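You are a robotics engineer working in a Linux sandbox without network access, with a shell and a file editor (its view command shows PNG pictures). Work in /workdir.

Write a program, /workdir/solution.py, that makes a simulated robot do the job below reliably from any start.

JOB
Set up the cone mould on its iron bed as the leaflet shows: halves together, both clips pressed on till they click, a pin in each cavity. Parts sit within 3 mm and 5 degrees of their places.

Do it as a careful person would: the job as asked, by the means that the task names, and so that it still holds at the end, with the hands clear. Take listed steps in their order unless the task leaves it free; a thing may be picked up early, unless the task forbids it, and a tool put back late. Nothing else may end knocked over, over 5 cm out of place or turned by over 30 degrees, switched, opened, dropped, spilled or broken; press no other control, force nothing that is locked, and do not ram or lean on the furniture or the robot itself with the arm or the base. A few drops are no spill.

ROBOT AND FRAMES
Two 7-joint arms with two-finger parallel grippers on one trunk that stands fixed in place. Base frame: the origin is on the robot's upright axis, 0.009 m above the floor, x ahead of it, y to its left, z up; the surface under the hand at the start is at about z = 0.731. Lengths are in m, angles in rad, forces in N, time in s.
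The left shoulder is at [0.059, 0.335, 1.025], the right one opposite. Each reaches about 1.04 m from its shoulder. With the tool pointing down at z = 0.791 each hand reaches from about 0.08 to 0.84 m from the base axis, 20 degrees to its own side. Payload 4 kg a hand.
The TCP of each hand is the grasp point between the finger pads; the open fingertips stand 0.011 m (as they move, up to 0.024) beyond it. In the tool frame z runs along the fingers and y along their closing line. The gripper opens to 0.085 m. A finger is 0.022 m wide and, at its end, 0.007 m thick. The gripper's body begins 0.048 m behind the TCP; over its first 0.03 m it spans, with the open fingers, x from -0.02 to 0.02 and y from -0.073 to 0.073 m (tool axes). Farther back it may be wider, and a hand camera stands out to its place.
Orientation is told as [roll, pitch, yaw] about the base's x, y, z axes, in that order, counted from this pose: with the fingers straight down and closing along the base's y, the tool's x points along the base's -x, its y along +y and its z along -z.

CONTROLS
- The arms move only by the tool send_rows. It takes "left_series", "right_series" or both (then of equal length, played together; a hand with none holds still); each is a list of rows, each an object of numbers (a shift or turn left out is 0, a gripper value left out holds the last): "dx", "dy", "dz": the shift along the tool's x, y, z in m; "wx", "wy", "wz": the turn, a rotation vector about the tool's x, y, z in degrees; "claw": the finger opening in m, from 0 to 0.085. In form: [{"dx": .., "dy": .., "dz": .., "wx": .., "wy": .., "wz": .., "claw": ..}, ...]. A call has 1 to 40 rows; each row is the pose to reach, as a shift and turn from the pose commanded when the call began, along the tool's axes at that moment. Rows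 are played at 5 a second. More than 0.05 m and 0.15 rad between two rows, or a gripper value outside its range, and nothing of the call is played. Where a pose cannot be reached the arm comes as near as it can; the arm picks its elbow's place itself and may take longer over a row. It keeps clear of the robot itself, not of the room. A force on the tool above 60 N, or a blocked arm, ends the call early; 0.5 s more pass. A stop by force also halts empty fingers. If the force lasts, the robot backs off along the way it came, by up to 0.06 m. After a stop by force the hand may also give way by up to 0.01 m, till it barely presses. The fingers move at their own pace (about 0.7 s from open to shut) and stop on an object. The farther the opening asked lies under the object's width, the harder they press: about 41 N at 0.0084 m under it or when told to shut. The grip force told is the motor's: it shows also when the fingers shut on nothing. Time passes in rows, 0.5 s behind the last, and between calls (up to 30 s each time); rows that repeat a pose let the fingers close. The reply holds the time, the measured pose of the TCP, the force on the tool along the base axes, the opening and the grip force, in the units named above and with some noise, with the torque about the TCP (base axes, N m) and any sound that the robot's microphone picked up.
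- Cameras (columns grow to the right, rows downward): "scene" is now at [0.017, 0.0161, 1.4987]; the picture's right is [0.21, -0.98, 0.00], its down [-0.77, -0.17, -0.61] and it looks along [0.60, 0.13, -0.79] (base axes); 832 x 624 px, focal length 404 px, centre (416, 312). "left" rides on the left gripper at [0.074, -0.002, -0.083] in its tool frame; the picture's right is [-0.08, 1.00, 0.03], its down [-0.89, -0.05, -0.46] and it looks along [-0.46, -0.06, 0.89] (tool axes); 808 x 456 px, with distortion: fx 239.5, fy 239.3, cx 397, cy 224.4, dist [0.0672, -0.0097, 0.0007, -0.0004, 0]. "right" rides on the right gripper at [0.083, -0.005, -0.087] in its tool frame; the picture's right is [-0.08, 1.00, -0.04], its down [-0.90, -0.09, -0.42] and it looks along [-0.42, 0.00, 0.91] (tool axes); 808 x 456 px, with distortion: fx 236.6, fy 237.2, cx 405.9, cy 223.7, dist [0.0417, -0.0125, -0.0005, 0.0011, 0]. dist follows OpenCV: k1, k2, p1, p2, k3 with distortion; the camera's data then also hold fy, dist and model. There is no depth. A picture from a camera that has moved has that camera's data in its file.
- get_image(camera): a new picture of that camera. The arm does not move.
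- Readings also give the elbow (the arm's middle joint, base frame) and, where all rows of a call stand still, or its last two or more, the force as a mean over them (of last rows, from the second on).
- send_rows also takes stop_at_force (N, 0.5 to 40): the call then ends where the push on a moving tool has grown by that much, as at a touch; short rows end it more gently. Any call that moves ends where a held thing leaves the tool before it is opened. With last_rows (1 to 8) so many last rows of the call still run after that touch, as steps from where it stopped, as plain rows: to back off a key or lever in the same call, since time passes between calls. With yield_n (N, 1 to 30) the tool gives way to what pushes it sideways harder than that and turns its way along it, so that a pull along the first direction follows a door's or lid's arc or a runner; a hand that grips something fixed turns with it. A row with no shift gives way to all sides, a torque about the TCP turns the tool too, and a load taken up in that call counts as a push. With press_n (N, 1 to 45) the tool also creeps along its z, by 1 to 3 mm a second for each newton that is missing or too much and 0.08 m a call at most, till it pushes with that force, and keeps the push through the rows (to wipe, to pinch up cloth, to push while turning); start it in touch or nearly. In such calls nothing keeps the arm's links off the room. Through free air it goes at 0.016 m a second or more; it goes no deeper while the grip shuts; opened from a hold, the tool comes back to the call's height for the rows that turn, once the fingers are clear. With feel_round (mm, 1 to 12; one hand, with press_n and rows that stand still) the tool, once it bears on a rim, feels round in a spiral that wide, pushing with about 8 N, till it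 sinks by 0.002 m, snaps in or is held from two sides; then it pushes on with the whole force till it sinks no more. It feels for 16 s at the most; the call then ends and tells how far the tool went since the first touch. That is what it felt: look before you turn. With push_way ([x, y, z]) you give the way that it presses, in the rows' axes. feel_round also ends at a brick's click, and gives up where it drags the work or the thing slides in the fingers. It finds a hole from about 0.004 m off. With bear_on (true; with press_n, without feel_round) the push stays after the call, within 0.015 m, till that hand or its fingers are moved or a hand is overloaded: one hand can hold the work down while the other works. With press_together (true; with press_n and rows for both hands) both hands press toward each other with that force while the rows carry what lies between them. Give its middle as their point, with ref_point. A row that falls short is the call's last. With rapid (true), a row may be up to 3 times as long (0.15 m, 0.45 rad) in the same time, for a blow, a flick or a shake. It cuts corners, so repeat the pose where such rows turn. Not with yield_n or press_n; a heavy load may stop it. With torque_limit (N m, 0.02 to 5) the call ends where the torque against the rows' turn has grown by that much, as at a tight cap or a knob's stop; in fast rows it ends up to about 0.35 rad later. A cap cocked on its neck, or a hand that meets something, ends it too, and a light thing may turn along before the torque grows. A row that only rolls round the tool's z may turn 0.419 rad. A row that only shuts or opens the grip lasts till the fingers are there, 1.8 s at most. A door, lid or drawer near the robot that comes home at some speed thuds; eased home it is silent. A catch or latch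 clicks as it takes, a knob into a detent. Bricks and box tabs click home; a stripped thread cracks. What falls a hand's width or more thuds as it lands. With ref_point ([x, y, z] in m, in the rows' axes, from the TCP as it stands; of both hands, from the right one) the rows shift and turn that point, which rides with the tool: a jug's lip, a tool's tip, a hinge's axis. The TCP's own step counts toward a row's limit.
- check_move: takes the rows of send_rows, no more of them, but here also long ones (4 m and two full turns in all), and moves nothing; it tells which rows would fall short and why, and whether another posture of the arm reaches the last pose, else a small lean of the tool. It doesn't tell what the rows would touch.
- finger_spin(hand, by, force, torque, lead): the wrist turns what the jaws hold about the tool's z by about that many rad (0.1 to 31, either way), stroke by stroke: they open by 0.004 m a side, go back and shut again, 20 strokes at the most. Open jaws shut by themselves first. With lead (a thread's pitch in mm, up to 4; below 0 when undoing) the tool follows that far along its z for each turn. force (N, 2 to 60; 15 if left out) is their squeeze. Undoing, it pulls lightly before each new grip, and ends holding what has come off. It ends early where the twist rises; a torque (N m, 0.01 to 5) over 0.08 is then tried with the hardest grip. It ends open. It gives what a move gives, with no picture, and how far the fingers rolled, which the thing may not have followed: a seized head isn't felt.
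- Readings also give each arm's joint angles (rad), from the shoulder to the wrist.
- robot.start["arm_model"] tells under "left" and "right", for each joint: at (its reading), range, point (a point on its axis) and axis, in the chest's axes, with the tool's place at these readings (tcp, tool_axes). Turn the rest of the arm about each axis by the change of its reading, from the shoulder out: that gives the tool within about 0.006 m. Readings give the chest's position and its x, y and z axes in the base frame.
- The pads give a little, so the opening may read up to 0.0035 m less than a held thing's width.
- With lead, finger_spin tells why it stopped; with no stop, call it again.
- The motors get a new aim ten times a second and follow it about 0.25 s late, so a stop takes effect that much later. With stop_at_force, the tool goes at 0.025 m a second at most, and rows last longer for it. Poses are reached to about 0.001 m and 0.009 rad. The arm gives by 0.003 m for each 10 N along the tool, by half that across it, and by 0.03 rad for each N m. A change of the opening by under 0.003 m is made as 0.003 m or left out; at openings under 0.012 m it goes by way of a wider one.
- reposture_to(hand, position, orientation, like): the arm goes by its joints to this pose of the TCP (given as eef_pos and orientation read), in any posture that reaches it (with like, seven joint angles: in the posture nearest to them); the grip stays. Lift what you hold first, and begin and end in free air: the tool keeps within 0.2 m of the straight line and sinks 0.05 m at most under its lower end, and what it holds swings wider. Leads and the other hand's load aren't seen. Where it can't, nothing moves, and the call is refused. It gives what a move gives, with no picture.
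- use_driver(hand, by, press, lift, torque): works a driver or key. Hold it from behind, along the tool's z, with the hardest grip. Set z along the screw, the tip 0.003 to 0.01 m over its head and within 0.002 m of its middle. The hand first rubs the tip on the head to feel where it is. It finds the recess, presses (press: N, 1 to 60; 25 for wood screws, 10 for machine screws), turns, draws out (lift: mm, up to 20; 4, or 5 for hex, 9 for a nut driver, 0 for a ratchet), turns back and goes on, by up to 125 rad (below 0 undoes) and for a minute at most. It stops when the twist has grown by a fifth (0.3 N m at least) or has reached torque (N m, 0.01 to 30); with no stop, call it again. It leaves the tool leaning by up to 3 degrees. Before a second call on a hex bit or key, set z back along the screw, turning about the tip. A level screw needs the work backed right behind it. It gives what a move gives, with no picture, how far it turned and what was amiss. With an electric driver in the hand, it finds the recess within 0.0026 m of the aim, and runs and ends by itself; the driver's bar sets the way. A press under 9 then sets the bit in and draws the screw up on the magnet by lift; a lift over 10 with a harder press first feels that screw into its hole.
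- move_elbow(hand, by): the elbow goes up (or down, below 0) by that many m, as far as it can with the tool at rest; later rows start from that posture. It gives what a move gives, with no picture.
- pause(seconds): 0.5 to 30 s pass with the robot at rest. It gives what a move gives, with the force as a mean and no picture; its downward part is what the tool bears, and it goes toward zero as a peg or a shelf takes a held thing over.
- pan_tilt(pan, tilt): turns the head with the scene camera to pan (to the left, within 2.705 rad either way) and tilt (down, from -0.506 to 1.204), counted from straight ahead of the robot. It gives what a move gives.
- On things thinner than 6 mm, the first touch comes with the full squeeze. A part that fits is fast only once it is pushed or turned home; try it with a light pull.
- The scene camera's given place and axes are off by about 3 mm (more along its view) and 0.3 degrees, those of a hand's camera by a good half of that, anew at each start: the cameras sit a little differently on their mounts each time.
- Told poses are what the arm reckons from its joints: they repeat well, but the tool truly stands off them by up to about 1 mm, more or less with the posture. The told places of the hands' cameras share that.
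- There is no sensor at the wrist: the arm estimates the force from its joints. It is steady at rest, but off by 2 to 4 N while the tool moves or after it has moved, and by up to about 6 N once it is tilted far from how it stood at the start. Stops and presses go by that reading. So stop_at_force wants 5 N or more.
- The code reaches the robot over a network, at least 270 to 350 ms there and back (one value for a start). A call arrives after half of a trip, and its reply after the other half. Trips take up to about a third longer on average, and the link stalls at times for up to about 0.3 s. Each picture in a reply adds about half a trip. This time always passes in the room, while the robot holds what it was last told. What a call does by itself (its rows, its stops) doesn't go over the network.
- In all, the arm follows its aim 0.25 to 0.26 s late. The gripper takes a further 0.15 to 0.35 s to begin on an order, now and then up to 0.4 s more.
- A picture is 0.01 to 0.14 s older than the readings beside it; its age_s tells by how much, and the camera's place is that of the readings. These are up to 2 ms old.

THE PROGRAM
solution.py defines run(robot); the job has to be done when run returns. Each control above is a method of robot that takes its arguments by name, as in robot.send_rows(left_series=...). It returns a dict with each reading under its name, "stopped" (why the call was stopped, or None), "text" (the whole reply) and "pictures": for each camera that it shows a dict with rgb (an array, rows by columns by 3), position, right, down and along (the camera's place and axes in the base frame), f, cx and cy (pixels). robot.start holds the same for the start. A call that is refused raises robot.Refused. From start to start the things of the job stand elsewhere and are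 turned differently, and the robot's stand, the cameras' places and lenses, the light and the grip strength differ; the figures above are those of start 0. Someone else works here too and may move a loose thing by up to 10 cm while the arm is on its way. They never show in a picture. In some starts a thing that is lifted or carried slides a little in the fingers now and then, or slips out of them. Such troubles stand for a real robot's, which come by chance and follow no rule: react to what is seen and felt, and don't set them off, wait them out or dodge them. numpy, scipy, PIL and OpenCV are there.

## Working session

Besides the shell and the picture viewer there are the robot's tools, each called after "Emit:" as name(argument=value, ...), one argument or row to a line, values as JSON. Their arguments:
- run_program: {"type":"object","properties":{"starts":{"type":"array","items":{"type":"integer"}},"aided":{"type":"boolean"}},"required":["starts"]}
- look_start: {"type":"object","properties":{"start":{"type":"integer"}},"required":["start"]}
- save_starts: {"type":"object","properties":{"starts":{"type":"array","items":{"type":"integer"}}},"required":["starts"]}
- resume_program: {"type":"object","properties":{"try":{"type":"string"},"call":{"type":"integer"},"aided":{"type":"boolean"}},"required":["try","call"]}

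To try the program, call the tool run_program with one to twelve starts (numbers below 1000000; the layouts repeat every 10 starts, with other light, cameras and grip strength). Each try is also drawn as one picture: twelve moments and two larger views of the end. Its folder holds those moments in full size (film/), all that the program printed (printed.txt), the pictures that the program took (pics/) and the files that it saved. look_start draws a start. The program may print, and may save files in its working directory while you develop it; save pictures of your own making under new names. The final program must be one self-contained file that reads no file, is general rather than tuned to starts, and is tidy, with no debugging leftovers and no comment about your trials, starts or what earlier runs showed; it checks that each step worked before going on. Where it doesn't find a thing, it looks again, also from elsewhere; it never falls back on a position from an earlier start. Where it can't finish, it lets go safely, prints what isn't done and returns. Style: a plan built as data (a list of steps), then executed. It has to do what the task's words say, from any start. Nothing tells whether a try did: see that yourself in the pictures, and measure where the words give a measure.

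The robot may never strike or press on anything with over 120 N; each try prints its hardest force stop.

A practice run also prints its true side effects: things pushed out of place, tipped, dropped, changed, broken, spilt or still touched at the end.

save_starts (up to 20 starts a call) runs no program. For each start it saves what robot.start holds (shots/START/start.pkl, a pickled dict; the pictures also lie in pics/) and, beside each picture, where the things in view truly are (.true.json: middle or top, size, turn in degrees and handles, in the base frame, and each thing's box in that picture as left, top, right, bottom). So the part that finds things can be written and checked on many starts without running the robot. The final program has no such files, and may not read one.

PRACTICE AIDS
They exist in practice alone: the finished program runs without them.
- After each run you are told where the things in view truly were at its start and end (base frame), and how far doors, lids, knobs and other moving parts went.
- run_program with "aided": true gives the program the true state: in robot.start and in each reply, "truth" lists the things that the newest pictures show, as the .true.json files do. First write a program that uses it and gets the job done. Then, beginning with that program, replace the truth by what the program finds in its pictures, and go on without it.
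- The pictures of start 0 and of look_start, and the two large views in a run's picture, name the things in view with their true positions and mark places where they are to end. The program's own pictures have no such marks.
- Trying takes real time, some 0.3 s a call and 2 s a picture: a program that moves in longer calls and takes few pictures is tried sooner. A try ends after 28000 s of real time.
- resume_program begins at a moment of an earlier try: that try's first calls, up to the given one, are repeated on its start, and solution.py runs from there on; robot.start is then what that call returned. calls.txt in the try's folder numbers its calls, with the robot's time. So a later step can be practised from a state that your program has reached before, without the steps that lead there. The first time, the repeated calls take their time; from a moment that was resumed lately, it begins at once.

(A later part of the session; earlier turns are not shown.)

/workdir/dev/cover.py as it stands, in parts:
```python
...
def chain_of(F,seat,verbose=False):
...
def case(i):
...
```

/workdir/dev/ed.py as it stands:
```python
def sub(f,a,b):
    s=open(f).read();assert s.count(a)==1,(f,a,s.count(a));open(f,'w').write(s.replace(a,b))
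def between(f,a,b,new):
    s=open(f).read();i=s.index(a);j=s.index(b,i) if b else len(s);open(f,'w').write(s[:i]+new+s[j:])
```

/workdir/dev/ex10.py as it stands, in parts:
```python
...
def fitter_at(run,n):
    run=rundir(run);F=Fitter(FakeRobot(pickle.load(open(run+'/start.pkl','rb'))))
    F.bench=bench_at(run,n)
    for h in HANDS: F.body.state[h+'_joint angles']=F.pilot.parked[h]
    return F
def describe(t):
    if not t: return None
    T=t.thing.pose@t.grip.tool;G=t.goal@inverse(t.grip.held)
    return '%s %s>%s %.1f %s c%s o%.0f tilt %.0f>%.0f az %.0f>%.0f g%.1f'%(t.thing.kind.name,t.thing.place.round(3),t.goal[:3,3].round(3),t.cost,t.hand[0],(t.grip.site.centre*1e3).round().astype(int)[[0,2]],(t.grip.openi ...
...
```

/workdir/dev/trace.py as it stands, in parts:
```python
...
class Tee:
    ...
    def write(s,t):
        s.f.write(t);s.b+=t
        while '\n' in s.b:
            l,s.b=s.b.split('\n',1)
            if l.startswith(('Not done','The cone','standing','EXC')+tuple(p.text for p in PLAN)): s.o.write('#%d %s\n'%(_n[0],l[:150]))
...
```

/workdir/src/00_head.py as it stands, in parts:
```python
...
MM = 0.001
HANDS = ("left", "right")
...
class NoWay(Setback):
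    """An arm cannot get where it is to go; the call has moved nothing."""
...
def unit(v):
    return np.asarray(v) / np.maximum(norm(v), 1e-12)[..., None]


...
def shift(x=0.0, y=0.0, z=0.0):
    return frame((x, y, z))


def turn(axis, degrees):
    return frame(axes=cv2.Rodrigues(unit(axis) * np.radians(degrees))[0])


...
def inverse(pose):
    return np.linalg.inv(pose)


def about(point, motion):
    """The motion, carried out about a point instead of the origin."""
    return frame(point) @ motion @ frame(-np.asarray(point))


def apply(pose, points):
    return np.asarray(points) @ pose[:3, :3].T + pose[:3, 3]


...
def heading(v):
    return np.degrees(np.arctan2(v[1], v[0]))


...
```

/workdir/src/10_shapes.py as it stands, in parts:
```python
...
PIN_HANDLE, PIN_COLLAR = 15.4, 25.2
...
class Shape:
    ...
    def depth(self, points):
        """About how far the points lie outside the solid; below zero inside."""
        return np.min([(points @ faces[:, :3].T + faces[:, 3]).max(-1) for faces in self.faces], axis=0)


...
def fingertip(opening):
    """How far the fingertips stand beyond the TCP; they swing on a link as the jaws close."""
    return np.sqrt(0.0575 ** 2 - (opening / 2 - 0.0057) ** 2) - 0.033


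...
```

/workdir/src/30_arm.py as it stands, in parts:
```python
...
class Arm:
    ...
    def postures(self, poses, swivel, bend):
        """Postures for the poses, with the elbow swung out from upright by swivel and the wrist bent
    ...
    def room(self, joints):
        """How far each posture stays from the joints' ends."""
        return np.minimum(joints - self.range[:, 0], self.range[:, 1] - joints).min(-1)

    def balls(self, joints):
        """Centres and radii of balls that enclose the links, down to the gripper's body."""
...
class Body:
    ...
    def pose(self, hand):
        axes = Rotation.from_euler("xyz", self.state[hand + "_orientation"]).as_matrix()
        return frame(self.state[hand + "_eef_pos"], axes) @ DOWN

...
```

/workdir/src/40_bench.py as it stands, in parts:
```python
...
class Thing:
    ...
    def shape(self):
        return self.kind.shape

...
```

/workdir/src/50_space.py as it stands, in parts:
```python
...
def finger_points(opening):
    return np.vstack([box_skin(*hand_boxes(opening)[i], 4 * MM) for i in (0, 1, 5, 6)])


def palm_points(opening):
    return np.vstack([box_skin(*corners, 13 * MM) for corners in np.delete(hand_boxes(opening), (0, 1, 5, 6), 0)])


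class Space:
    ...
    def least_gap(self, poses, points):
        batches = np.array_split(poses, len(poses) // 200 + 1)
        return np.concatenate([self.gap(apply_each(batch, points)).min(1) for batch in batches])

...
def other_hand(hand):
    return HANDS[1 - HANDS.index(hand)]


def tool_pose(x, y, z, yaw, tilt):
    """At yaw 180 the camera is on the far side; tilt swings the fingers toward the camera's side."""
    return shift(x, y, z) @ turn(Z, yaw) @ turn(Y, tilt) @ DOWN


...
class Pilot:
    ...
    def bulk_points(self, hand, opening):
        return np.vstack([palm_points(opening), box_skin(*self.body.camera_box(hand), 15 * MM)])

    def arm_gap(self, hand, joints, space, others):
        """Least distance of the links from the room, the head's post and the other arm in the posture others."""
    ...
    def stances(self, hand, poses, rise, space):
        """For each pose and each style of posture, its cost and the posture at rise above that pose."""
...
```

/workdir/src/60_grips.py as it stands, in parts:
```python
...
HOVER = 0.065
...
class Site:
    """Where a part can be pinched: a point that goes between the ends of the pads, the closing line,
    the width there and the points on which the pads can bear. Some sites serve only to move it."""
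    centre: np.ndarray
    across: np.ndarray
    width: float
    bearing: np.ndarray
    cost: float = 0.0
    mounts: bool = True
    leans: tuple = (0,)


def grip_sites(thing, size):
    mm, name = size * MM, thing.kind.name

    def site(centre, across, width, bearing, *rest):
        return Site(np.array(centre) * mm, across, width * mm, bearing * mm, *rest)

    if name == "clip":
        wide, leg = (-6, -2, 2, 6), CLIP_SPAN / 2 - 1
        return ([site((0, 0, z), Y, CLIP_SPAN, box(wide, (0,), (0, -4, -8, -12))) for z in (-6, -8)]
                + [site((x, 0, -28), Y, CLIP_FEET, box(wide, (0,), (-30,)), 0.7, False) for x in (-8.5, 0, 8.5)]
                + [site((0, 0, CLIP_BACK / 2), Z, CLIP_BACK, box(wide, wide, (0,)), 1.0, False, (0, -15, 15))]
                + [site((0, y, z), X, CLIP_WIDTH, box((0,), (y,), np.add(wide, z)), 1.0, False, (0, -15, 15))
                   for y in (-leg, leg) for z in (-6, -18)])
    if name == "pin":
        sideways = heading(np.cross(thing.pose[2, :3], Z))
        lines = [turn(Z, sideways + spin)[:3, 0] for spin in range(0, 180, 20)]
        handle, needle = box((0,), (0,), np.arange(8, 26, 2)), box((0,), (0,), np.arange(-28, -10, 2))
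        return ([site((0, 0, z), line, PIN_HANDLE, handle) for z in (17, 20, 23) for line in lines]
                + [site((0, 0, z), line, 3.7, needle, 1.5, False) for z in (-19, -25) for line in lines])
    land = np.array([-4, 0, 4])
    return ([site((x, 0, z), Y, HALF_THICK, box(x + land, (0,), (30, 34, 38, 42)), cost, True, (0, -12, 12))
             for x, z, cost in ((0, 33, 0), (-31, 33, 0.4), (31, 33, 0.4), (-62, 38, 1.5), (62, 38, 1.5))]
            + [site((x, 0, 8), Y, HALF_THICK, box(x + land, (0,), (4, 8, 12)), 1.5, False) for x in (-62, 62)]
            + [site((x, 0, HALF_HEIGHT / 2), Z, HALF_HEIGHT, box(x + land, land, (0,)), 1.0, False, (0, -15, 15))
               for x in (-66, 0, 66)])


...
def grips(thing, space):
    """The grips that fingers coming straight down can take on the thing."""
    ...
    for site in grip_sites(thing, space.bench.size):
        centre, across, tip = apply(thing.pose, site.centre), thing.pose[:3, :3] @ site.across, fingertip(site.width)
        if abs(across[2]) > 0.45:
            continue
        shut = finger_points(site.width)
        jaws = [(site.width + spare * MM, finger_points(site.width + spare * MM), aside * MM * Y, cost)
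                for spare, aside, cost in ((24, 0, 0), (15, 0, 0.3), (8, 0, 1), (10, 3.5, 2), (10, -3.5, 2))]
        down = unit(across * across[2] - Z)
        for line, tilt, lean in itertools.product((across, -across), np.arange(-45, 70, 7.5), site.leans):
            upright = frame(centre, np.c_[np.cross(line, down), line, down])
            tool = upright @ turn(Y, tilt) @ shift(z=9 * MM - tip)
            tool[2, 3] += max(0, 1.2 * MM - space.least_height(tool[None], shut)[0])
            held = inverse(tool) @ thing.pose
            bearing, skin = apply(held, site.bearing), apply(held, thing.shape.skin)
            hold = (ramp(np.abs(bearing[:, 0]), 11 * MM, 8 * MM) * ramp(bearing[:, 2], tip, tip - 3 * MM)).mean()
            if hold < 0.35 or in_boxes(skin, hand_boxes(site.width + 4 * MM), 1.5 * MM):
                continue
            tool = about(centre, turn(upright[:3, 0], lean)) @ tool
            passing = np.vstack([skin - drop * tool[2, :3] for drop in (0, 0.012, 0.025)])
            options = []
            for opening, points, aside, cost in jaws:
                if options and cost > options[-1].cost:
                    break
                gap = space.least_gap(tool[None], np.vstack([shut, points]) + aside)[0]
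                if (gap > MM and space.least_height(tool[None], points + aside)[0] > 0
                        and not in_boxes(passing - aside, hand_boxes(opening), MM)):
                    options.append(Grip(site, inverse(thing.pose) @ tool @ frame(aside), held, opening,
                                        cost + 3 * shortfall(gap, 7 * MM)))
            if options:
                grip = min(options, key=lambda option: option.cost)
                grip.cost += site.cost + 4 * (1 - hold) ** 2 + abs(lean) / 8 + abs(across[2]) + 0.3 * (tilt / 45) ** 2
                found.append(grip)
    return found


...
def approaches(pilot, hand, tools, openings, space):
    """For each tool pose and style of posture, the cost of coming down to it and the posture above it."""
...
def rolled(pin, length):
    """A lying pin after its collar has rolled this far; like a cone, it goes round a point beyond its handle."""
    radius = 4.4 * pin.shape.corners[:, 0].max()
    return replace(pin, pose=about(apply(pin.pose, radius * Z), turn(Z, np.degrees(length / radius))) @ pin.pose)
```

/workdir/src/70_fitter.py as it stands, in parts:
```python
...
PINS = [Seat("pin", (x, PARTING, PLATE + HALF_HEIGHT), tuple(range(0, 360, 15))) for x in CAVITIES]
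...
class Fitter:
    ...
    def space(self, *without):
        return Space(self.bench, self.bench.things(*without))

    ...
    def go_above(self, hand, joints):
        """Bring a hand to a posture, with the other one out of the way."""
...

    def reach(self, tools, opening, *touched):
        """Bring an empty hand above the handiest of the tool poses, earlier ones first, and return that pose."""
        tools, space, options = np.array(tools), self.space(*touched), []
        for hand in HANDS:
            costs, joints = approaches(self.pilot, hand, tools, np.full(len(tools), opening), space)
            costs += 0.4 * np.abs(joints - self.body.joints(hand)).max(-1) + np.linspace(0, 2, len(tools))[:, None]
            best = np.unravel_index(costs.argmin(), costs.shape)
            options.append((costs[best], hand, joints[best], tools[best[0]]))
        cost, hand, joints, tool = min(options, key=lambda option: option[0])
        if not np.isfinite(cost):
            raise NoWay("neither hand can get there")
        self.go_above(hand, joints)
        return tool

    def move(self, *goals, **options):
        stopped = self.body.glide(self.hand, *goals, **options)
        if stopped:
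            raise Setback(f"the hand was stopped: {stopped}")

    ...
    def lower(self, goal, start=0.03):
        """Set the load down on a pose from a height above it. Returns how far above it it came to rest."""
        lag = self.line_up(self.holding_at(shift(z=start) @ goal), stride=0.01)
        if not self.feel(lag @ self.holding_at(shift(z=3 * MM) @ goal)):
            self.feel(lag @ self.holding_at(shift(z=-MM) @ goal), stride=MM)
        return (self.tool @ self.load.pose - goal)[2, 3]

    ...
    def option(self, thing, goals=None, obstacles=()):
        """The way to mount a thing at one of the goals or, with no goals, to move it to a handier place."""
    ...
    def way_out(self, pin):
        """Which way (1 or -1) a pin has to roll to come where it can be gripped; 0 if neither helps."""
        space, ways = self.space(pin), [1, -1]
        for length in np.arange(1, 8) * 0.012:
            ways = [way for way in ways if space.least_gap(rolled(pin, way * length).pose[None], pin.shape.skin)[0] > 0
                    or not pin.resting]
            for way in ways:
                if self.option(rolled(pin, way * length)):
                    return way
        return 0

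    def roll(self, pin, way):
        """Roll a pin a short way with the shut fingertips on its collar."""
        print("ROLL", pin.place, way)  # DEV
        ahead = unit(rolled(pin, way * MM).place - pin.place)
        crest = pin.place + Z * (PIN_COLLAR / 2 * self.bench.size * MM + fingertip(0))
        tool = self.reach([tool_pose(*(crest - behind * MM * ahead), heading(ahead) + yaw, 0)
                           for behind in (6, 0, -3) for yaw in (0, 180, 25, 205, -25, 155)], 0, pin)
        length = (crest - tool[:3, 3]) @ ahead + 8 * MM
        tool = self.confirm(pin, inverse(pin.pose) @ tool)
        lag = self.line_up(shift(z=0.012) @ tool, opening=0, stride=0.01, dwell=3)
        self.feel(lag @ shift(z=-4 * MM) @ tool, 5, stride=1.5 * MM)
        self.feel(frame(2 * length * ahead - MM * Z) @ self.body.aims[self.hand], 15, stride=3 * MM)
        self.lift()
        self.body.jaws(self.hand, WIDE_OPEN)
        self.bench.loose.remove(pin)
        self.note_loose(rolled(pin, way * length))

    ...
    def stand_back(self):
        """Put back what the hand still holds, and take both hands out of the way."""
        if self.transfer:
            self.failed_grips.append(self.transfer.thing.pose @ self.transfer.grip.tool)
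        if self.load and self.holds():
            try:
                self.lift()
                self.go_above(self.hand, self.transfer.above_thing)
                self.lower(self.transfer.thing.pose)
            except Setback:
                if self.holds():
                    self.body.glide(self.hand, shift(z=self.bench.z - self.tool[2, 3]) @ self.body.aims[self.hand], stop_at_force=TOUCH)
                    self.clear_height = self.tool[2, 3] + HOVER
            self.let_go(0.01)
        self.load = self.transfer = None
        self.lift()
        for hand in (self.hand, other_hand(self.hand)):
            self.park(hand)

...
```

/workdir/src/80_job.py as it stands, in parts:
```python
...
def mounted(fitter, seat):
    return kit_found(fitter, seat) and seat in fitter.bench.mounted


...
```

View /workdir/pics/a.png

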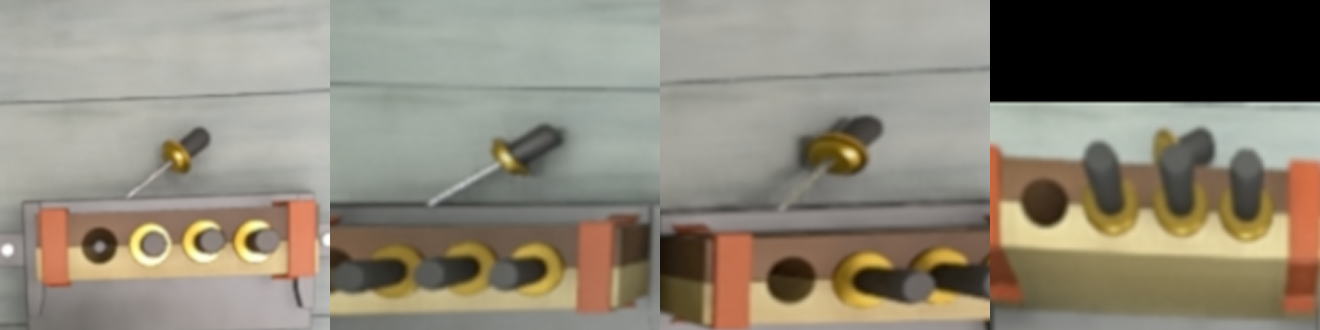

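```bash
cd /workdir && cat dev/ex16.py; cat dev/cover.py; grep -n "def hand_boxes" -B12 -A28 src/10_shapes.py; cat > dev/ex21.py <<'E'
from ex10 import *
F=fitter_at('026_start64',247);B=F.bench
t=B.loose[0];print(t.place,t.resting,apply(inverse(B.bed.pose),t.place),[round(float(o.depth(t.place)),3) for o in B.fixed],len(B.clutter))
S=F.space(t);G=grips(t,S)
for g in sorted(G,key=lambda g:g.cost)[:400:8]:
    T=t.pose@g.tool
    c=[approaches(F.pilot,h,T[None],np.array([g.opening]),S)[0].min().round(1) for h in HANDS]
    print('%.1f z%.0f o%.0f tilt %.0f az %.0f roll %.0f'%(g.cost,g.site.centre[2]/MM,(g.opening-g.site.width)/MM,np.degrees(np.arcsin(T[2,0])),heading(T[:3,0]),np.degrees(np.arcsin(T[2,1]))),*c,'fing',S.least_gap(T[None],finger_points(g.opening)),'palm',S.least_gap(T[None],palm_points(g.opening)),'bulk',S.least_gap(T[None],F.pilot.bulk_points('left',g.opening)),[F.pilot.stances(h,T[None],HOVER,S)[0].min().round(1).item() for h in HANDS])
print(len(G),describe(F.option(t)))
E
python3 dev/ex21.py
```

```text
from cover import *
for i in map(int,sys.argv[2:]):
    F,seat,text,tight=case(i);t0=time.time();ok,log=chain_of(F,seat,True);print(text,ok,'%.0fs'%(time.time()-t0),*log[:4],sep='\n  ')
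"""ideal-world check of the handling chain for random lies"""
from ex10 import *
from multiprocessing import Pool
cv2.setNumThreads(1)
RUNS=['012_start40','013_start51','013_start52','013_start53','012_start44','012_start45','014_start46','014_start47','013_start48','014_start49']
def chain_of(F,seat,verbose=False):
    B=F.bench;log=[]
    def route(t):
        h=t.hand;P=F.pilot;pts=np.vstack([finger_points(WIDE_OPEN)[::3],P.bulk_points(h,WIDE_OPEN)])
        F.body.state[h+'_joint angles']=P.parked[h]
        try:
            P.route(h,t.above_thing,F.space(),pts);F.body.state[h+'_joint angles']=t.above_thing;w=t.grip.site.width
            P.route(h,t.above_goal,F.space(t.thing),np.vstack([finger_points(w)[::3],P.bulk_points(h,w),apply(t.grip.held,t.thing.shape.skin[::3])]))
        except NoWay: log.append('NOROUTE')
        F.body.state[h+'_joint angles']=P.parked[h]
    def carry(t): route(t);log.append(describe(t) if verbose else 'M%.1f'%t.cost)
    def aside(t): route(t);log.append(describe(t) if verbose else 'a%.1f'%t.cost);B.loose.remove(t.thing);B.loose.append(Thing(t.thing.kind,t.goal))
    def roll(p,w): log.append('r');B.loose.remove(p);B.loose.append(rolled(p,w*0.012))
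    F.carry,F.shift_aside,F.roll=carry,aside,roll
    if hasattr(F,'shove'):
        def shove(t,plan): log.append('s');B.loose.remove(t);B.loose.append(plan[-1])
        F.shove=shove
    try: F.fetch(seat.part,B.along(y=-FINGER_ROOM*(seat==PALE))@seat.poses(B));return True,log
    except Setback as e: return False,log
def case(i):
    r=np.random.default_rng(i);F=fitter_at(RUNS[i%10],0);B=F.bench;B.loose=[]
    seat={'half':[DARK,PALE][r.integers(2)],'clip':CLIPS[r.integers(2)],'pin':PINS[r.integers(4)]}[sys.argv[1]]
    order=[DARK,PALE,*CLIPS,*PINS[::-1]]
    for s in order[:order.index(seat)]: B.mounted[s]=s.filled(B)
    K=B.kinds[seat.part];ri=r.integers(len(K.rests)) if r.random()<0.5 else 0;S=F.space();tight=r.random()<0.6
    rest=K.rests[ri]@(K.twins[r.integers(len(K.twins))] if ri else np.eye(4))
    while True:
        pose=B.bed.pose@shift(r.uniform(-0.45,0.4),r.uniform(-0.28,0.28))@turn(Z,r.uniform(0,360))@rest
        g=S.least_gap(pose[None],K.shape.skin)[0];lf=apply(inverse(B.fixed[1].pose),pose[:3,3])
        if g>MM and (g<0.012)==tight and not(abs(lf[0])<0.22 and lf[1]>0.0): break
    B.loose=[Thing(K,pose)];near=min(B.things(B.loose[0]),key=lambda o:o.depth(apply(pose,K.shape.skin)).min())
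    nm=near.kind.name if near.depth(apply(pose,K.shape.skin)).min()<g+0.005 else 'other'
    return F,seat,'%d %s rest%d %s %.0f %s'%(i,seat.part,ri,nm,g/MM,pose[:2,3].round(2)),tight
def one(i):
    F,seat,text,tight=case(i);t0=time.time();ok,log=chain_of(F,seat)
    return ok,tight,text+' %.0fs '%(time.time()-t0)+' '.join(log)
if __name__=='__main__':
    with Pool(2) as p: R=p.map(one,range(int(sys.argv[2])),1)
    for ok,t,s in R:
        if not ok or 'NOR' in s: print('ok  ' if ok else 'FAIL',s)
    print('tight',sum(r[0] for r in R if r[1]),sum(r[1] for r in R),'open',sum(r[0] for r in R if not r[1]),sum(not r[1] for r in R))
179-    """The two finger pads in the tool frame, with their straight edges."""
180-    tip, gap = fingertip(opening) / MM, opening / 2 / MM + 0.2
181-    root, pieces, edges = tip - 37.4, [], []
182-    for side in (1, -1):
183-        face, seam, back = side * gap, side * (gap + 1.55), side * (gap + 6.7)
184-        pieces.append(box((-11, 11), (face, back), (root, tip)))
185-        edges += [((x, y, tip - 5), (x, y, root + 2)) for x, y in ((-11, face), (11, seam), (11, back))]
186-        edges += [((-6, face, tip), (6, face, tip)), ((11, seam, root), (11, back, root)),
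187-                  ((-11, face, root), (-11, face + 2 * side, root))]
188-    return Shape(pieces, edges)
189-
190-
191:def hand_boxes(opening):
192-    """Boxes (low corner, high corner) around fingers, links and palm, in the tool frame."""
193-    tip, gap = fingertip(opening) / MM, opening / 2 / MM
194-    finger = [((-11, gap, tip - 38), (11, gap + 7.5, tip)),
195-              ((-8, gap + 7, tip - 40), (8, gap + 13, tip - 10)),
196-              ((-20, gap + 1, tip - 54), (20, gap + 15, tip - 38)),
197-              ((-14, gap + 7, tip - 62), (14, gap + 32, tip - 42)),
198-              ((-20, min(gap, 8 + gap / 3), -95), (20, 52 + gap / 2, tip - 54))]
199-    other = [((low[0], -high[1], low[2]), (high[0], -low[1], high[2])) for low, high in finger]
200-    palm = [((-20, -24, -70), (20, 24, -48)), ((-31, -40, -95), (31, 40, -63)), ((-38, -42, -142), (38, 42, -90))]
201-    return np.array(finger + other + palm) * MM
202-
203-
[ 0.7432 -0.0494  0.7623] True [0.0061 0.0593 0.0137] [0.026, 0.125, 0.258] 4133
0.0 z18 o24 tilt 7 az 127 roll -0 inf inf fing [0.0075] palm [-0.0005] bulk [-0.0005] [inf, inf]
0.1 z21 o24 tilt 7 az 127 roll -0 inf inf fing [0.0095] palm [-0.0005] bulk [-0.0005] [inf, inf]
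0.4 z24 o24 tilt 15 az 127 roll -0 inf inf fing [0.0105] palm [0.0035] bulk [0.0035] [inf, inf]
0.6 z24 o24 tilt -7 az 127 roll -0 inf inf fing [0.0105] palm [-0.0005] bulk [-0.0005] [inf, inf]
1.0 z21 o24 tilt 45 az 127 roll -0 inf inf fing [0.0105] palm [0.0115] bulk [0.0115] [inf, inf]
1.7 z24 o24 tilt -37 az -53 roll 0 inf inf fing [0.0125] palm [0.0115] bulk [-0.0005] [inf, inf]
46 None
```

```bash
cd /workdir && sed -n 225,370p src/40_bench.py; cat >> dev/ex21.py <<'E'
print(B.left,B.back,B.front,B.clutter[:,2].max()-B.z)
g=sorted(G,key=lambda g:g.cost)[16];T=t.pose@g.tool
for h in HANDS:
    arm=F.body.arms[h];sw,be=F.pilot.STYLES.T
    q,ok=arm.postures(np.repeat(T[None],10,0),sw,be);c,r=arm.balls(q)
    print(h,ok,arm.room(q).round(2),F.pilot.arm_gap(h,q,S,F.pilot.parked[other_hand(h)]).round(3),q[4],sep='\n')
im=np.hstack([S.gaps[i][::2,::2].T[::-1] for i in (1,35,52)]);cv2.imwrite('pics/a.png',im)
E
python3 dev/ex21.py | tail -11
```

```text
def find_leaflet(views, bed):
    """The standing card behind the bed: paper inside its border, something else outside."""
    evidence = Evidence(views)

    def border(margin):
        across, up = np.linspace(-200 - margin, 200 + margin, 11), np.linspace(-margin, 268 + margin, 8)
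        return np.vstack([leaflet_face(across, up[[0, -1]]), leaflet_face(across[[0, -1]], up)]) * MM

    pose, size = bed @ shift(y=0.16), 1.0
    for margin, spans in ((25, (0.2, 0.14, 0.4, 0.15)), (10, (0.04, 0.04, 0.15, 0.1)), (4, (0.015, 0.015, 0.05, 0.05))):
        probes = [("paper", 1, border(-margin)), ("paper", -1, border(margin))]

        def merit(values):
            poses = pose @ nudges(values)
            poses[:, :3, :3] *= size + values[:, 6, None, None]
            return evidence.merit(probes, poses)

        values, merits = search(merit, np.insert(spans, 2, (0, 0, 0)), tries=2000, kept=8)
        pose, size = pose @ nudge(values[0]), size + values[0, 6]
    return Thing(Kind("leaflet", leaflet_shape(size), mimics=("wood", "brass", "red", "black")), pose, merits[0])


class Bench:
    """The bench as last seen: its top and bounds, the fixed things, the parts by their seats, the loose parts."""

    def __init__(self, pose, size):
        self.size, self.kinds = size, make_kinds(size)
        self.bed = Thing(self.kinds["bed"], pose)
        self.fixed, self.mounted, self.loose = [self.bed], {}, []
        self.left, self.right, self.front, self.back = -0.5, 0.45, -0.3, 0.3
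        self.clutter = np.zeros((0, 3))

    @property
    def z(self):
        return self.bed.pose[2, 3]

    def things(self, *without):
        return [thing for thing in (*self.fixed, *self.mounted.values(), *self.loose) if thing not in without]

    def along(self, x=0.0, y=0.0, z=0.0):
        """A shift along the bed's axes."""
        return frame(self.bed.pose[:3, :3] @ (x, y, z))

    def top(self, cell, height=0.0, inset=0.0):
        """Points over the part of the bench where the kit may lie."""
        return apply(self.bed.pose, grid(np.arange(self.left + inset, self.right, cell),
                                         np.arange(self.front + inset, self.back - inset, cell), height))

    def tint(self, view):
        """Rate the view's colours against the bare bench. What shows against the walls tells nothing."""
        points = self.top(0.012).reshape(-1, 3)
        beyond = np.ones_like(view.open)
        view.blank(beyond, self.top(0.012, inset=0.015).reshape(-1, 3), 0)
        for thing in self.fixed:
            local = inverse(thing.pose)
            points = points[~thing.shape.hides(apply(local, points), apply(local, view.eye), 5 * MM)]
        view.learn_tints(points)
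        for tint in ("red", "wood", "brass"):
            np.minimum(view.tints[tint], NO_EVIDENCE, out=view.tints[tint], where=beyond > 0)
        return view

    def find_bounds(self, view):
        """Find the side wall, the back wall and the front edge, where the bench's colour ends."""
        def border(axis, steps, others):
            points = grid(steps, others, 0) if axis == 0 else grid(others, steps, 0).transpose(1, 0, 2)
            pixels = view.project(apply(self.bed.pose, points))
            colours, shown = np.log(sample(view.image, pixels) + 8), view.shows(pixels)
            both = shown[4:] & shown[:-4]
            change = (np.clip((colours[:-4] - colours[4:])[..., 2], -0.5, 0.5) * both).sum(1) / (both.sum(1) + 8)
            first = np.argmax(change > 0.6 * change.max())
            return steps[first + change[first:first + 5].argmax() + 2]

        self.left = border(0, np.arange(-0.4, -0.9, -0.004), np.arange(-0.25, 0.3, 0.005))
        self.back = border(1, np.arange(0.25, 0.5, 0.004), np.arange(self.left + 0.02, self.left + 0.3, 0.002))
        self.front = border(1, np.arange(-0.2, -0.6, -0.004), np.arange(-0.35, 0.35, 0.005))

    def leads(self, kind, evidence):
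        """Places where the kind's materials show side by side in the views, most promising first."""
        large = kind.shape.radius > 0.06
        layers = np.array([self.top(0.004, height, 0.015) for height in np.arange(0.012, 0.04 if large else 0.09, 0.011)])
        shown = [ndimage.gaussian_filter(np.maximum([evidence.at(tint, layer) for layer in layers], 0) ** 2,
                                         (0, 1, 1) * np.array(3.0 if large else 1.3)) for tint, _, _ in kind.probes]
        values = shown[0] * (0.05 + ndimage.maximum_filter(shown[-1], (3, 9, 9)))
        values[1:] *= 0.7
        peaks = (values == ndimage.maximum_filter(values, (15, 7, 7))) & (values > 0.0002)
        return layers[peaks][np.argsort(-values[peaks])][:16]

    def find(self, kind, count, views, known):
        """Up to count things of this kind that are not among the known ones."""
        def doubt(thing):
            return -thing.quality - 0.05 * thing.resting

        evidence, found, spare = Evidence(views, known), [], []
        leads = self.leads(kind, evidence)
        usual, others = [(kind.rests[0], 0)], [(rest, 0) for rest in kind.rests[1:]]
        propped = [(rest, 0.4) for rest in kind.rests] + [(kind.rests[0], 2.6)]
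        for lies in [usual] if kind.name == "rack" else [usual, others + propped]:
            for lead in leads:
                if len(found) == count or any(thing.depth(lead) < (4 if thing in found else -3) * MM for thing in evidence.known):
                    continue
                guesses = [self.hunt_at(kind, lead, *lie, evidence) for lie in lies]
                guesses = sorted((thing for thing in guesses if self.can_be(thing, evidence.known)), key=doubt)
                if guesses and guesses[0].quality > 0.55:
                    found.append(guesses[0])
                    evidence = Evidence(views, known + found)
                else:
                    spare += guesses
        for thing in sorted(spare, key=doubt):
            if len(found) < count and thing.quality > CONVINCING and self.can_be(thing, known + found):
                found.append(thing)
        return found

    def hunt_at(self, kind, lead, rest, tilt, evidence):
        """The best match near a lead: resting on the bench, or propped up and tilted by up to tilt (rad)."""
        span = 0.012 if kind.name == "pin" else 0.9 * kind.shape.radius
        guess = Thing(kind, shift(*lead[:2], self.z) @ rest, resting=not tilt)
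        if not tilt:
            return hunt(guess, evidence, (span, span, 0, 0, 0, np.pi), RESTING)
        guess.pose[2, 3] += max(0.015, lead[2] - guess.place[2])
        return hunt(guess, evidence, (min(span, 0.05), min(span, 0.05), 0.018, tilt, tilt, np.pi), FREE, tries=4000)

    def can_be(self, thing, others):
        """Whether the thing has room where it seems to be, and something there holds it up."""
        inside = apply(thing.pose, np.vstack([points for _, _, points in thing.kind.probes]))
        if inside[:, 2].min() < self.z - 3 * MM or max(np.mean(other.depth(inside) < 0) for other in others) > 0.2:
            return False
        skin = apply(thing.pose, thing.shape.skin)
        if min(other.depth(skin).min() for other in others) < 3 * MM:
            return True
        feet = (skin[skin[:, 2] < self.z + 4 * MM] - thing.place)[:, :2].astype(np.float32) / MM
        return len(feet) > 2 and cv2.pointPolygonTest(cv2.convexHull(feet), (0, 0), True) > -4

    def lightness(self, half, views):
        """How light a half's wood is against the bench, which is what tells the two apart."""
        points = apply(half.pose, half.kind.probes[0][2])
        values = [sample(view.tints["green"], pixels[None])[0][view.shows(pixels)]
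                  for view in views for pixels in [view.project(points)]]
        return np.median(np.concatenate(values))

    def find_clutter(self, views):
        """Mark whatever else stands to the right of the bed, as posts too tall to be passed over."""
        points = apply(self.bed.pose, grid(np.arange(0.15, self.right + 0.25, 0.003), np.arange(self.front + 0.03, self.back, 0.003), 0.004))
        shown = ndimage.gaussian_filter(Evidence(views, self.things()).at("other", points), 1.5) > 0.45
        self.clutter = points[shown] + 0.17 * Z


-0.5880000000000002 0.41800000000000015 -0.3840000000000002 0.17400000000000004
left
[False False False False False False False False False False]
[ 0.11  0.11  0.11  0.11  0.11 -0.02  0.11  0.11  0.11  0.11]
[0.032 0.032 0.027 0.028 0.053 0.05  0.044 0.044 0.057 0.057]
[ 0.6084  1.4499  0.0051  0.1491  0.0592  1.7871 -2.7424]
right
[False False False False False False False False False False]
[0.08 0.08 0.11 0.11 0.11 0.11 0.11 0.03 0.11 0.11]
[0.057 0.057 0.057 0.057 0.057 0.057 0.057 0.057 0.057 0.057]
[ 0.2544  1.3987  0.0482  0.1491 -0.2496  1.7027  1.9729]
```

View /workdir/pics/a.png

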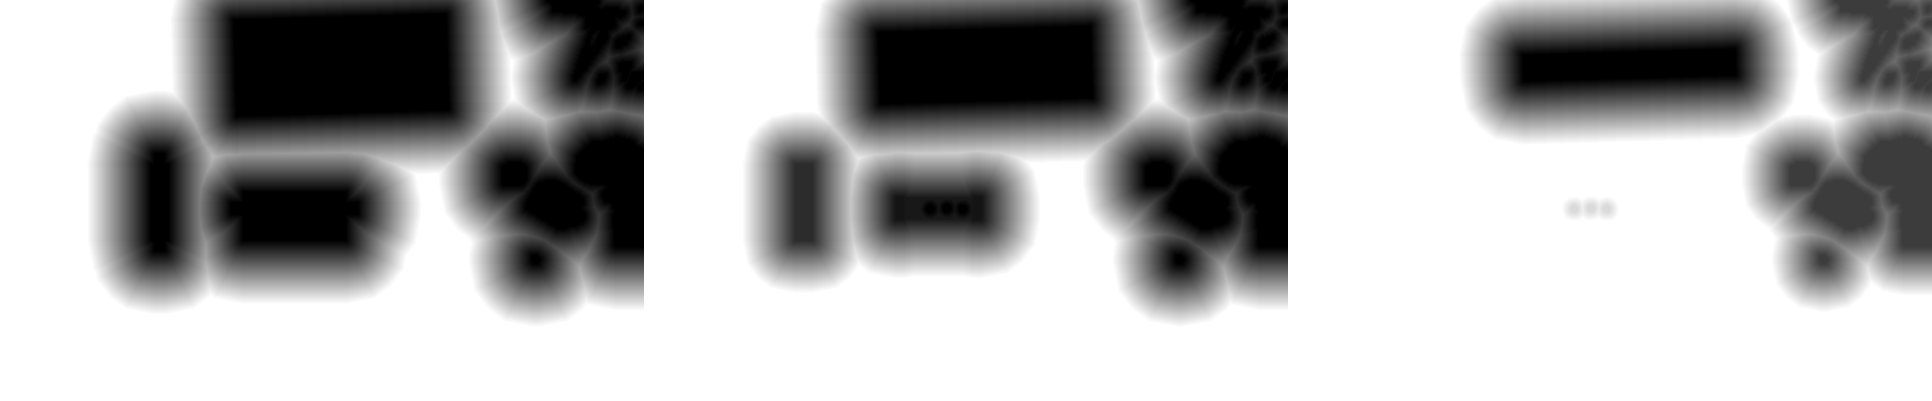

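```bash
cd /workdir && sed -n 1,76p src/40_bench.py; grep -n "def pin_shape" -A16 src/10_shapes.py; grep -n "^[A-Z_, ]* = " src/10_shapes.py; grep -n "def fingertip" -A5 src/10_shapes.py
```

```text
# ---------------------------------------------------------------------------------------------
# What is on the bench
# ---------------------------------------------------------------------------------------------

@dataclass(eq=False)
class Kind:
    """A sort of thing: its shape, where which material shows (probes) and where it has ended (halo),
    the materials that it may be taken for (mimics), the ways it can rest on a level top, and the turns
    about its heart that keep its outline (twins)."""
    name: str
    shape: Shape
    probes: list = field(default_factory=list)
    mimics: tuple = ()
    rests: list = field(default_factory=list)
    twins: list = field(default_factory=list)
    heart: np.ndarray = None
    halo: list = field(default_factory=list)

    def __post_init__(self):
        self.heart = self.shape.middle if self.heart is None else self.heart
        self.twins = [np.eye(4)] + [about(self.heart, twin) for twin in self.twins]
        rests = [rest @ frame(-self.heart) for rest in self.rests]
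        self.rests = [shift(z=-apply(rest, self.shape.corners)[:, 2].min()) @ rest for rest in rests]


def make_kinds(size):
    mm = size * MM
    upright, over = np.eye(4), turn(X, 180)
    wood = box(np.linspace(-82, 82, 12), (-7, 8), (3, 43)) * mm
    around = np.vstack([box(np.linspace(-78, 78, 7), (-17, 17), (5, 23, 41)), box(np.linspace(-78, 78, 7), (-5, 5), (-7, 53)),
                        box((-92, 92), (-5, 5), (5, 23, 41))]) * mm
    bend = [(21.4, 1.4), (21.4, -8), (21.4, -17), (23.5, -27), (8, 1.4)]
    halves = {name: Kind(name, half_shape(size, dowels), [("wood", 1, wood)], mimics,
                         [upright, turn(X, -90), turn(Y, 90)],
                         [turn(axis, 180) for axis in (X, Y, Z)], Z * HALF_HEIGHT / 2 * mm, [("wood", -0.6, around)])
              for name, dowels, mimics in (("dark half", True, ("wood", "brass", "red", "black")),
                                           ("pale half", False, ("wood", "brass", "red")))}
    return halves | {
        "clip": Kind("clip", clip_shape(size), [("red", 1, prism(bend + mirrored(bend), -6, 6)[:, [2, 0, 1]] * mm)],
                     ("red", "wood"), [turn(Y, 90), over, upright, turn(X, 85)], [], -Z * 10 * mm),
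        "pin": Kind("pin", pin_shape(size),
                    [("brass", 0.5, np.vstack([ring(11, 1, 10), ring(8, -3, 6)]) * mm),
                     ("black", 0.5, np.vstack([ring(5.5, z, 6) for z in (12, 18, 24)]) * mm)],
                    ("brass", "black", "wood"), [turn(Y, 103), over, turn(Y, 74.5)], [], np.zeros(3)),
        "rack": Kind("rack", rack_shape(size), [("wood", 1, box((-15, 15), np.linspace(-73, 73, 8), (3, 43)) * mm)],
                     ("wood", "brass", "red"), [upright]),
        "bed": Kind("bed", bed_shape(size), mimics=("black",)),
    }


@dataclass(eq=False)
class Thing:
    """A thing at a pose. quality tells how well the pictures bear it out, proof by how many edge points."""
    kind: Kind
    pose: np.ndarray
    quality: float = 1.0
    resting: bool = True
    proof: float = 0.0

    @property
    def shape(self):
        return self.kind.shape

    @property
    def place(self):
        return apply(self.pose, self.kind.heart)

    def depth(self, points):
        return self.shape.depth(apply(inverse(self.pose), points))


RESTING = np.array([4 * MM, 4 * MM, 0.4 * MM, 0.004, 0.004, 0.1])
FREE = np.array([4 * MM, 4 * MM, 4 * MM, 0.1, 0.1, 0.1])
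GOOD_ENOUGH, CONVINCING = 0.3, 0.41


138:def pin_shape(size):
139-    profiles = [[(6.2, 27.2), (6.2, 26.9)], [(6.2, 26.9), (7.2, 25), (6.7, 3.3)], [(PIN_COLLAR / 2, 3.3), (PIN_COLLAR / 2, 0)],
140-                [(10.3, 0), (9.1, -3.7)], [(2.3, -3.7), (1.5, -40), (0.4, -43.7)]]
141-    return Shape([np.vstack([ring(r, z) for r, z in profile]) for profile in profiles], None, size)
142-
143-
144-def bed_shape(size):
145-    base = [(98.8, -61.7), (98.8, 31.6), (-98.8, 31.6), (-98.8, -61.7)]
146-    rail = [(86.2, 30.4), (97, 30.4), (97, -46), (89.6, -46), (86.2, -32.6), (86.2, 20.3)]
147-    ear = [(98.8, -12), (121.6, -12), (121.6, 11.4), (98.8, 11.4)]
148-    pieces = [prism(base, 0, PLATE), box((-86.2, 86.2), (20.3, 30.1), (PLATE - 1, FENCE))]
149-    edges = prism_edges(base, 0, PLATE)
150-    edges += [((-86.2, y, z), (86.2, y, z)) for y, z in ((20.3, PLATE), (20.3, FENCE), (30.1, FENCE))]
151-    for rail_side, ear_side in ((rail, ear), (mirrored(rail), mirrored(ear))):
152-        pieces += [prism(rail_side, PLATE - 1, RAIL), prism(ear_side, 0, 3.8)]
153-        edges += chain(level(rail_side, PLATE)) + chain(level(rail_side, RAIL)) + chain(level(ear_side, 3.8))
154-    return Shape(pieces, edges, size)
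6:HALF_LENGTH, HALF_THICK, HALF_HEIGHT = 170.0, 20.0, 46.0
7:CAVITIES = (-46.5, -15.5, 15.5, 46.5)
8:CLIP_SEATS = (-74.0, 74.0)
9:CLIP_SPAN, CLIP_FEET, CLIP_WIDTH, CLIP_BACK = 45.0, 51.6, 16.0, 2.4
10:PIN_HANDLE, PIN_COLLAR = 15.4, 25.2
11:PLATE, RAIL, FENCE = 10.0, 19.3, 21.5
173:def fingertip(opening):
174-    """How far the fingertips stand beyond the TCP; they swing on a link as the jaws close."""
175-    return np.sqrt(0.0575 ** 2 - (opening / 2 - 0.0057) ** 2) - 0.033
176-
177-
178-def pad_shape(opening):
```

```bash
cd /workdir && cp -r src /tmp/src_bak1 && cat > /tmp/e.py <<'E'
import sys;sys.path.insert(0,'dev')
from ed import *
f='src/70_fitter.py'
between(f,"    def reach(self","    def move(self",'''    def handiest(self, tools, opening, *touched):
        """The hand, its posture above and the tool pose that serve best, earlier poses first; None if none does."""
        tools, space, options = np.array(tools), self.space(*touched), []
        for hand in HANDS:
            costs, joints = approaches(self.pilot, hand, tools, np.full(len(tools), opening), space)
            costs += 0.4 * np.abs(joints - self.body.joints(hand)).max(-1) + np.linspace(0, 2, len(tools))[:, None]
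            best = np.unravel_index(costs.argmin(), costs.shape)
            options.append((costs[best], hand, joints[best], tools[best[0]]))
        cost, *choice = min(options, key=lambda option: option[0])
        return choice if np.isfinite(cost) else None

    def reach(self, tools, opening, *touched):
        """Bring an empty hand above the handiest of the tool poses and return that pose."""
        choice = self.handiest(tools, opening, *touched)
        if not choice:
            raise NoWay("neither hand can get there")
        hand, joints, tool = choice
        self.go_above(hand, joints)
        return tool

''')
sub(f,"space, ways = self.space(pin), [1, -1]","space, ways = self.space(pin), [way for way in (1, -1) if self.handiest(rolling_poses(pin, way), 0, pin)]")
sub(f,'''        crest = pin.place + Z * (PIN_COLLAR / 2 * self.bench.size * MM + fingertip(0))
        tool = self.reach([tool_pose(*(crest - behind * MM * ahead), heading(ahead) + yaw, 0)
                           for behind in (6, 0, -3) for yaw in (0, 180, 25, 205, -25, 155)], 0, pin)
        length = (crest - tool[:3, 3]) @ ahead + 8 * MM
''','''        tool = self.reach(rolling_poses(pin, way), 0, pin)
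        length = (pin.place - apply(tool, fingertip(0) * Z)) @ ahead + 8 * MM
''')
open('src/60_grips.py','a').write('''def rolling_poses(pin, way):
    """Tool poses, the best first, in which the shut fingertips rest on a lying pin's collar, ready to roll it."""
    ahead = unit(rolled(pin, way * MM).place - pin.place)
    crest = pin.place + Z * pin.shape.corners[:, 0].max()
    return [tool_pose(*(crest - behind * MM * ahead), heading(ahead) + yaw, 0) @ shift(z=-fingertip(0))
            for behind in (6, 0, -3) for yaw in (0, 180, 25, 205, -25, 155)]


''')
sub('dev/cover.py',"""        pose=B.bed.pose@shift(r.uniform(-0.45,0.4),r.uniform(-0.28,0.28))@turn(Z,r.uniform(0,360))@rest
""","""        pose=B.bed.pose@shift(r.uniform(-0.45,0.4),r.uniform(-0.28,0.28))@turn(Z,r.uniform(0,360))@rest
        if os.environ.get('BEHIND'): pose=B.bed.pose@shift(r.uniform(-0.13,0.13),r.uniform(0.03,0.11))@turn(Z,r.uniform(0,360))@rest
""")
sub('dev/cover.py',"if g>MM and (g<0.012)==tight and","if g>MM and ((g<0.012)==tight) and")
E
python3 /tmp/e.py; export OMP_NUM_THREADS=1 OPENBLAS_NUM_THREADS=1; time BEHIND=1 python3 dev/cover.py pin 60
```

```text
FAIL 7 pin rest0 leaflet 7 [0.76 0.01] 3s 
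FAIL 17 pin rest0 bed 2 [0.73 0.19] 3s 
FAIL 33 pin rest0 bed 6 [0.76 0.15] 9s r
FAIL 47 pin rest2 bed 8 [0.74 0.08] 3s 
FAIL 57 pin rest0 bed 10 [0.74 0.09] 3s 
tight 34 39 open 21 21
real	3m10.420s
user	6m2.874s
sys	0m5.293s
```

```bash
cd /workdir && cat > /tmp/e.py <<'E'
import sys;sys.path.insert(0,'dev')
from ed import *
f='src/60_grips.py'
sub(f,'''    the width there and the points on which the pads can bear. Some sites serve only to move it."""''','''    the width there and the points on which the pads can bear. Some sites serve only to move it.
    The jaws may come leaning or askew by the given degrees, and turn the part as they close."""''')
sub(f,"    leans: tuple = (0,)\n","    leans: tuple = ()\n    skews: tuple = ()\n")
s=open(f).read().replace("(0, -15, 15)","(-15, 15)").replace("(0, -12, 12)","(-12, 12)");open(f,'w').write(s)
sub(f,"site((0, 0, z), line, 3.7, needle, 1.5, False) for z in (-19, -25) for line in lines])","site((0, 0, z), line, 3.7, needle, 1.5, False, (), (-20, 20, -35, 35) * (line is lines[0]))\n                   for z in (-19, -25) for line in lines])")
sub(f,"        for line, tilt, lean in itertools.product((across, -across), np.arange(-45, 70, 7.5), site.leans):","        slants = [(0, 0), *((lean, 0) for lean in site.leans), *((0, skew) for skew in site.skews)]\n        for line, tilt, (lean, skew) in itertools.product((across, -across), np.arange(-45, 70, 7.5), slants):")
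sub(f,"""            tool = about(centre, turn(upright[:3, 0], lean)) @ tool
""","""            tool = about(centre, turn(Z, skew)) @ tool
            skin = apply(inverse(tool) @ thing.pose, thing.shape.skin)
            tool = about(centre, turn(upright[:3, 0], lean)) @ tool
""")
sub(f,"abs(lean) / 8 +","abs(lean + skew) / 8 +")
sub('src/70_fitter.py',"self.lower(self.transfer.thing.pose)","self.lower(self.failed_grips[-1] @ self.transfer.grip.held)")
E
python3 /tmp/e.py; export OMP_NUM_THREADS=1 OPENBLAS_NUM_THREADS=1; BEHIND=1 python3 dev/ex16.py pin 7 17 33 47 57;  python3 dev/ex21.py | grep -v '^[0-9]\.[0-9] z' | sed -n 2p
```

```text
7 pin rest0 leaflet 7 [0.76 0.01]
  False
  4s
17 pin rest0 bed 2 [0.73 0.19]
  False
  4s
33 pin rest0 bed 6 [0.76 0.15]
  False
  12s
  r
47 pin rest2 bed 8 [0.74 0.08]
  False
  4s
57 pin rest0 bed 10 [0.74 0.09]
  False
  4s
46 None
```

```bash
cd /workdir && cat > /tmp/e.py <<'E'
import sys;sys.path.insert(0,'dev')
from ed import *
f='src/60_grips.py'
between(f,"                + [site((0, 0, z), line, 3.7, needle","    land = ","""                + [site((0, 0, z), line, 3.7, needle, 1.5, False) for z in (-19, -25) for line in lines]
                + [site((0, 0, z), lines[0], width, bearing, 2, False, (), (-20, 20, -35, 35))
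                   for z, width, bearing in ((23, PIN_HANDLE, handle), (-25, 3.7, needle))])
""")
E
python3 /tmp/e.py; export OMP_NUM_THREADS=1 OPENBLAS_NUM_THREADS=1; BEHIND=1 python3 dev/ex16.py pin 7 17 33 47 57;  python3 dev/ex21.py | grep -v '^[0-9]\.[0-9] z' | sed -n 2p
cat > dev/ex22.py <<'E'
from cover import *
def cases():
    F=fitter_at('026_start64',247);yield F,PINS[0],'64'
    for i in map(int,sys.argv[2:]):
        F,seat,text,tight=case(i);yield F,seat,text
if __name__=='__main__':
  for F,seat,text in cases():
    B=F.bench;t=B.loose[0];n=len(B.mounted)
    L=inverse(B.bed.pose)@t.pose
    for p in PINS: B.mounted.pop(p,None)
    print(text,n,L[:3,3].round(3),'%.0f'%heading(L[:3,2]),'leaf %.3f'%B.fixed[1].depth(t.place),chain_of(F,seat))
E
BEHIND=1 python3 dev/ex22.py pin 7 17 33 47 57
```

```text
7 pin rest0 leaflet 7 [0.76 0.01]
  False
  4s
17 pin rest0 bed 2 [0.73 0.19]
  False
  4s
33 pin rest0 bed 6 [0.76 0.15]
  False
  12s
  r
47 pin rest2 bed 8 [0.74 0.08]
  False
  4s
57 pin rest0 bed 10 [0.74 0.09]
  False
  4s
115 None
64 7 [0.006 0.059 0.014] 37 leaf 0.125 (False, [])
7 pin rest0 leaflet 7 [0.76 0.01] 5 [0.097 0.059 0.012] -145 leaf 0.023 (False, [])
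17 pin rest0 bed 2 [0.73 0.19] 7 [-0.083  0.043  0.012] 166 leaf 0.018 (False, [])
33 pin rest0 bed 6 [0.76 0.15] 6 [0.011 0.046 0.012] -174 leaf 0.106 (False, ['r'])
47 pin rest2 bed 8 [0.74 0.08] 5 [0.034 0.049 0.011] 9 leaf 0.025 (False, [])
57 pin rest0 bed 10 [0.74 0.09] 4 [0.025 0.051 0.012] 176 leaf 0.022 (False, [])
```

```bash
cd /workdir && cat > dev/ex23.py <<'E'
from ex10 import *
F=fitter_at('026_start64',247);B=F.bench;t=B.loose[0];S=F.space(t)
p=apply(t.pose,(0,0,0.02))
for h in HANDS:
    az=heading(p-F.body.arms[h].shoulder)
    print(h,az,[(tilt,F.pilot.stances(h,(tool_pose(*p,az+180,tilt)@shift(z=-0.017))[None],HOVER,S)[0].min().round(1).item()) for tilt in (0,2,4,6,8,10,15,20)])
E
python3 dev/ex23.py
```

```text
left -29.9440777149117 [(0, inf), (2, inf), (4, inf), (6, inf), (8, inf), (10, inf), (15, 0.9), (20, 0.9)]
right 21.271201684714438 [(0, inf), (2, inf), (4, 1.5), (6, 0.3), (8, 0.2), (10, 0.3), (15, 0.5), (20, 1.1)]
```

```bash
cd /workdir && cat > /tmp/e.py <<'E'
import sys;sys.path.insert(0,'dev')
from ed import *
f='src/60_grips.py'
sub(f,"for spin in range(0, 180, 20)]","for spin in (0, 8, -8, *range(20, 180, 20))]")
sub(f,"""[site((0, 0, z), lines[0], width, bearing, 2, False, (), (-20, 20, -35, 35))
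                   for z, width, bearing in ((23, PIN_HANDLE, handle), (-25, 3.7, needle))])""","""[site((0, 0, z), line, width, bearing, 2, False, (), (-20, 20, -35, 35))
                   for z, width, bearing in ((23, PIN_HANDLE, handle), (-25, 3.7, needle)) for line in lines[:3]])""")
E
python3 /tmp/e.py; export OMP_NUM_THREADS=1 OPENBLAS_NUM_THREADS=1; BEHIND=1 python3 dev/ex16.py pin 7 17 33 47 57;  time python3 dev/ex21.py | grep -v '^[0-9]*\.[0-9] z' | sed -n 2p; BEHIND=1 python3 dev/ex22.py pin 7 17 33 47 57
```

```text
7 pin rest0 leaflet 7 [0.76 0.01]
  False
  5s
17 pin rest0 bed 2 [0.73 0.19]
  False
  5s
33 pin rest0 bed 6 [0.76 0.15]
  False
  16s
  r
47 pin rest2 bed 8 [0.74 0.08]
  False
  5s
57 pin rest0 bed 10 [0.74 0.09]
  False
  6s
245 pin [ 0.743 -0.049  0.762]>[0.511 0.076 0.762] 8.9 l c[ 0 24] o24 tilt 17>17 az -58>155 g5.4
64 7 [0.006 0.059 0.014] 37 leaf 0.125 (True, ['a8.9', 'M1.0'])
7 pin rest0 leaflet 7 [0.76 0.01] 5 [0.097 0.059 0.012] -145 leaf 0.023 (False, [])
17 pin rest0 bed 2 [0.73 0.19] 7 [-0.083  0.043  0.012] 166 leaf 0.018 (False, [])
33 pin rest0 bed 6 [0.76 0.15] 6 [0.011 0.046 0.012] -174 leaf 0.106 (False, ['r'])
47 pin rest2 bed 8 [0.74 0.08] 5 [0.034 0.049 0.011] 9 leaf 0.025 (False, [])
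57 pin rest0 bed 10 [0.74 0.09] 4 [0.025 0.051 0.012] 176 leaf 0.022 (False, [])
real	0m5.334s
user	0m5.135s
sys	0m0.185s
```

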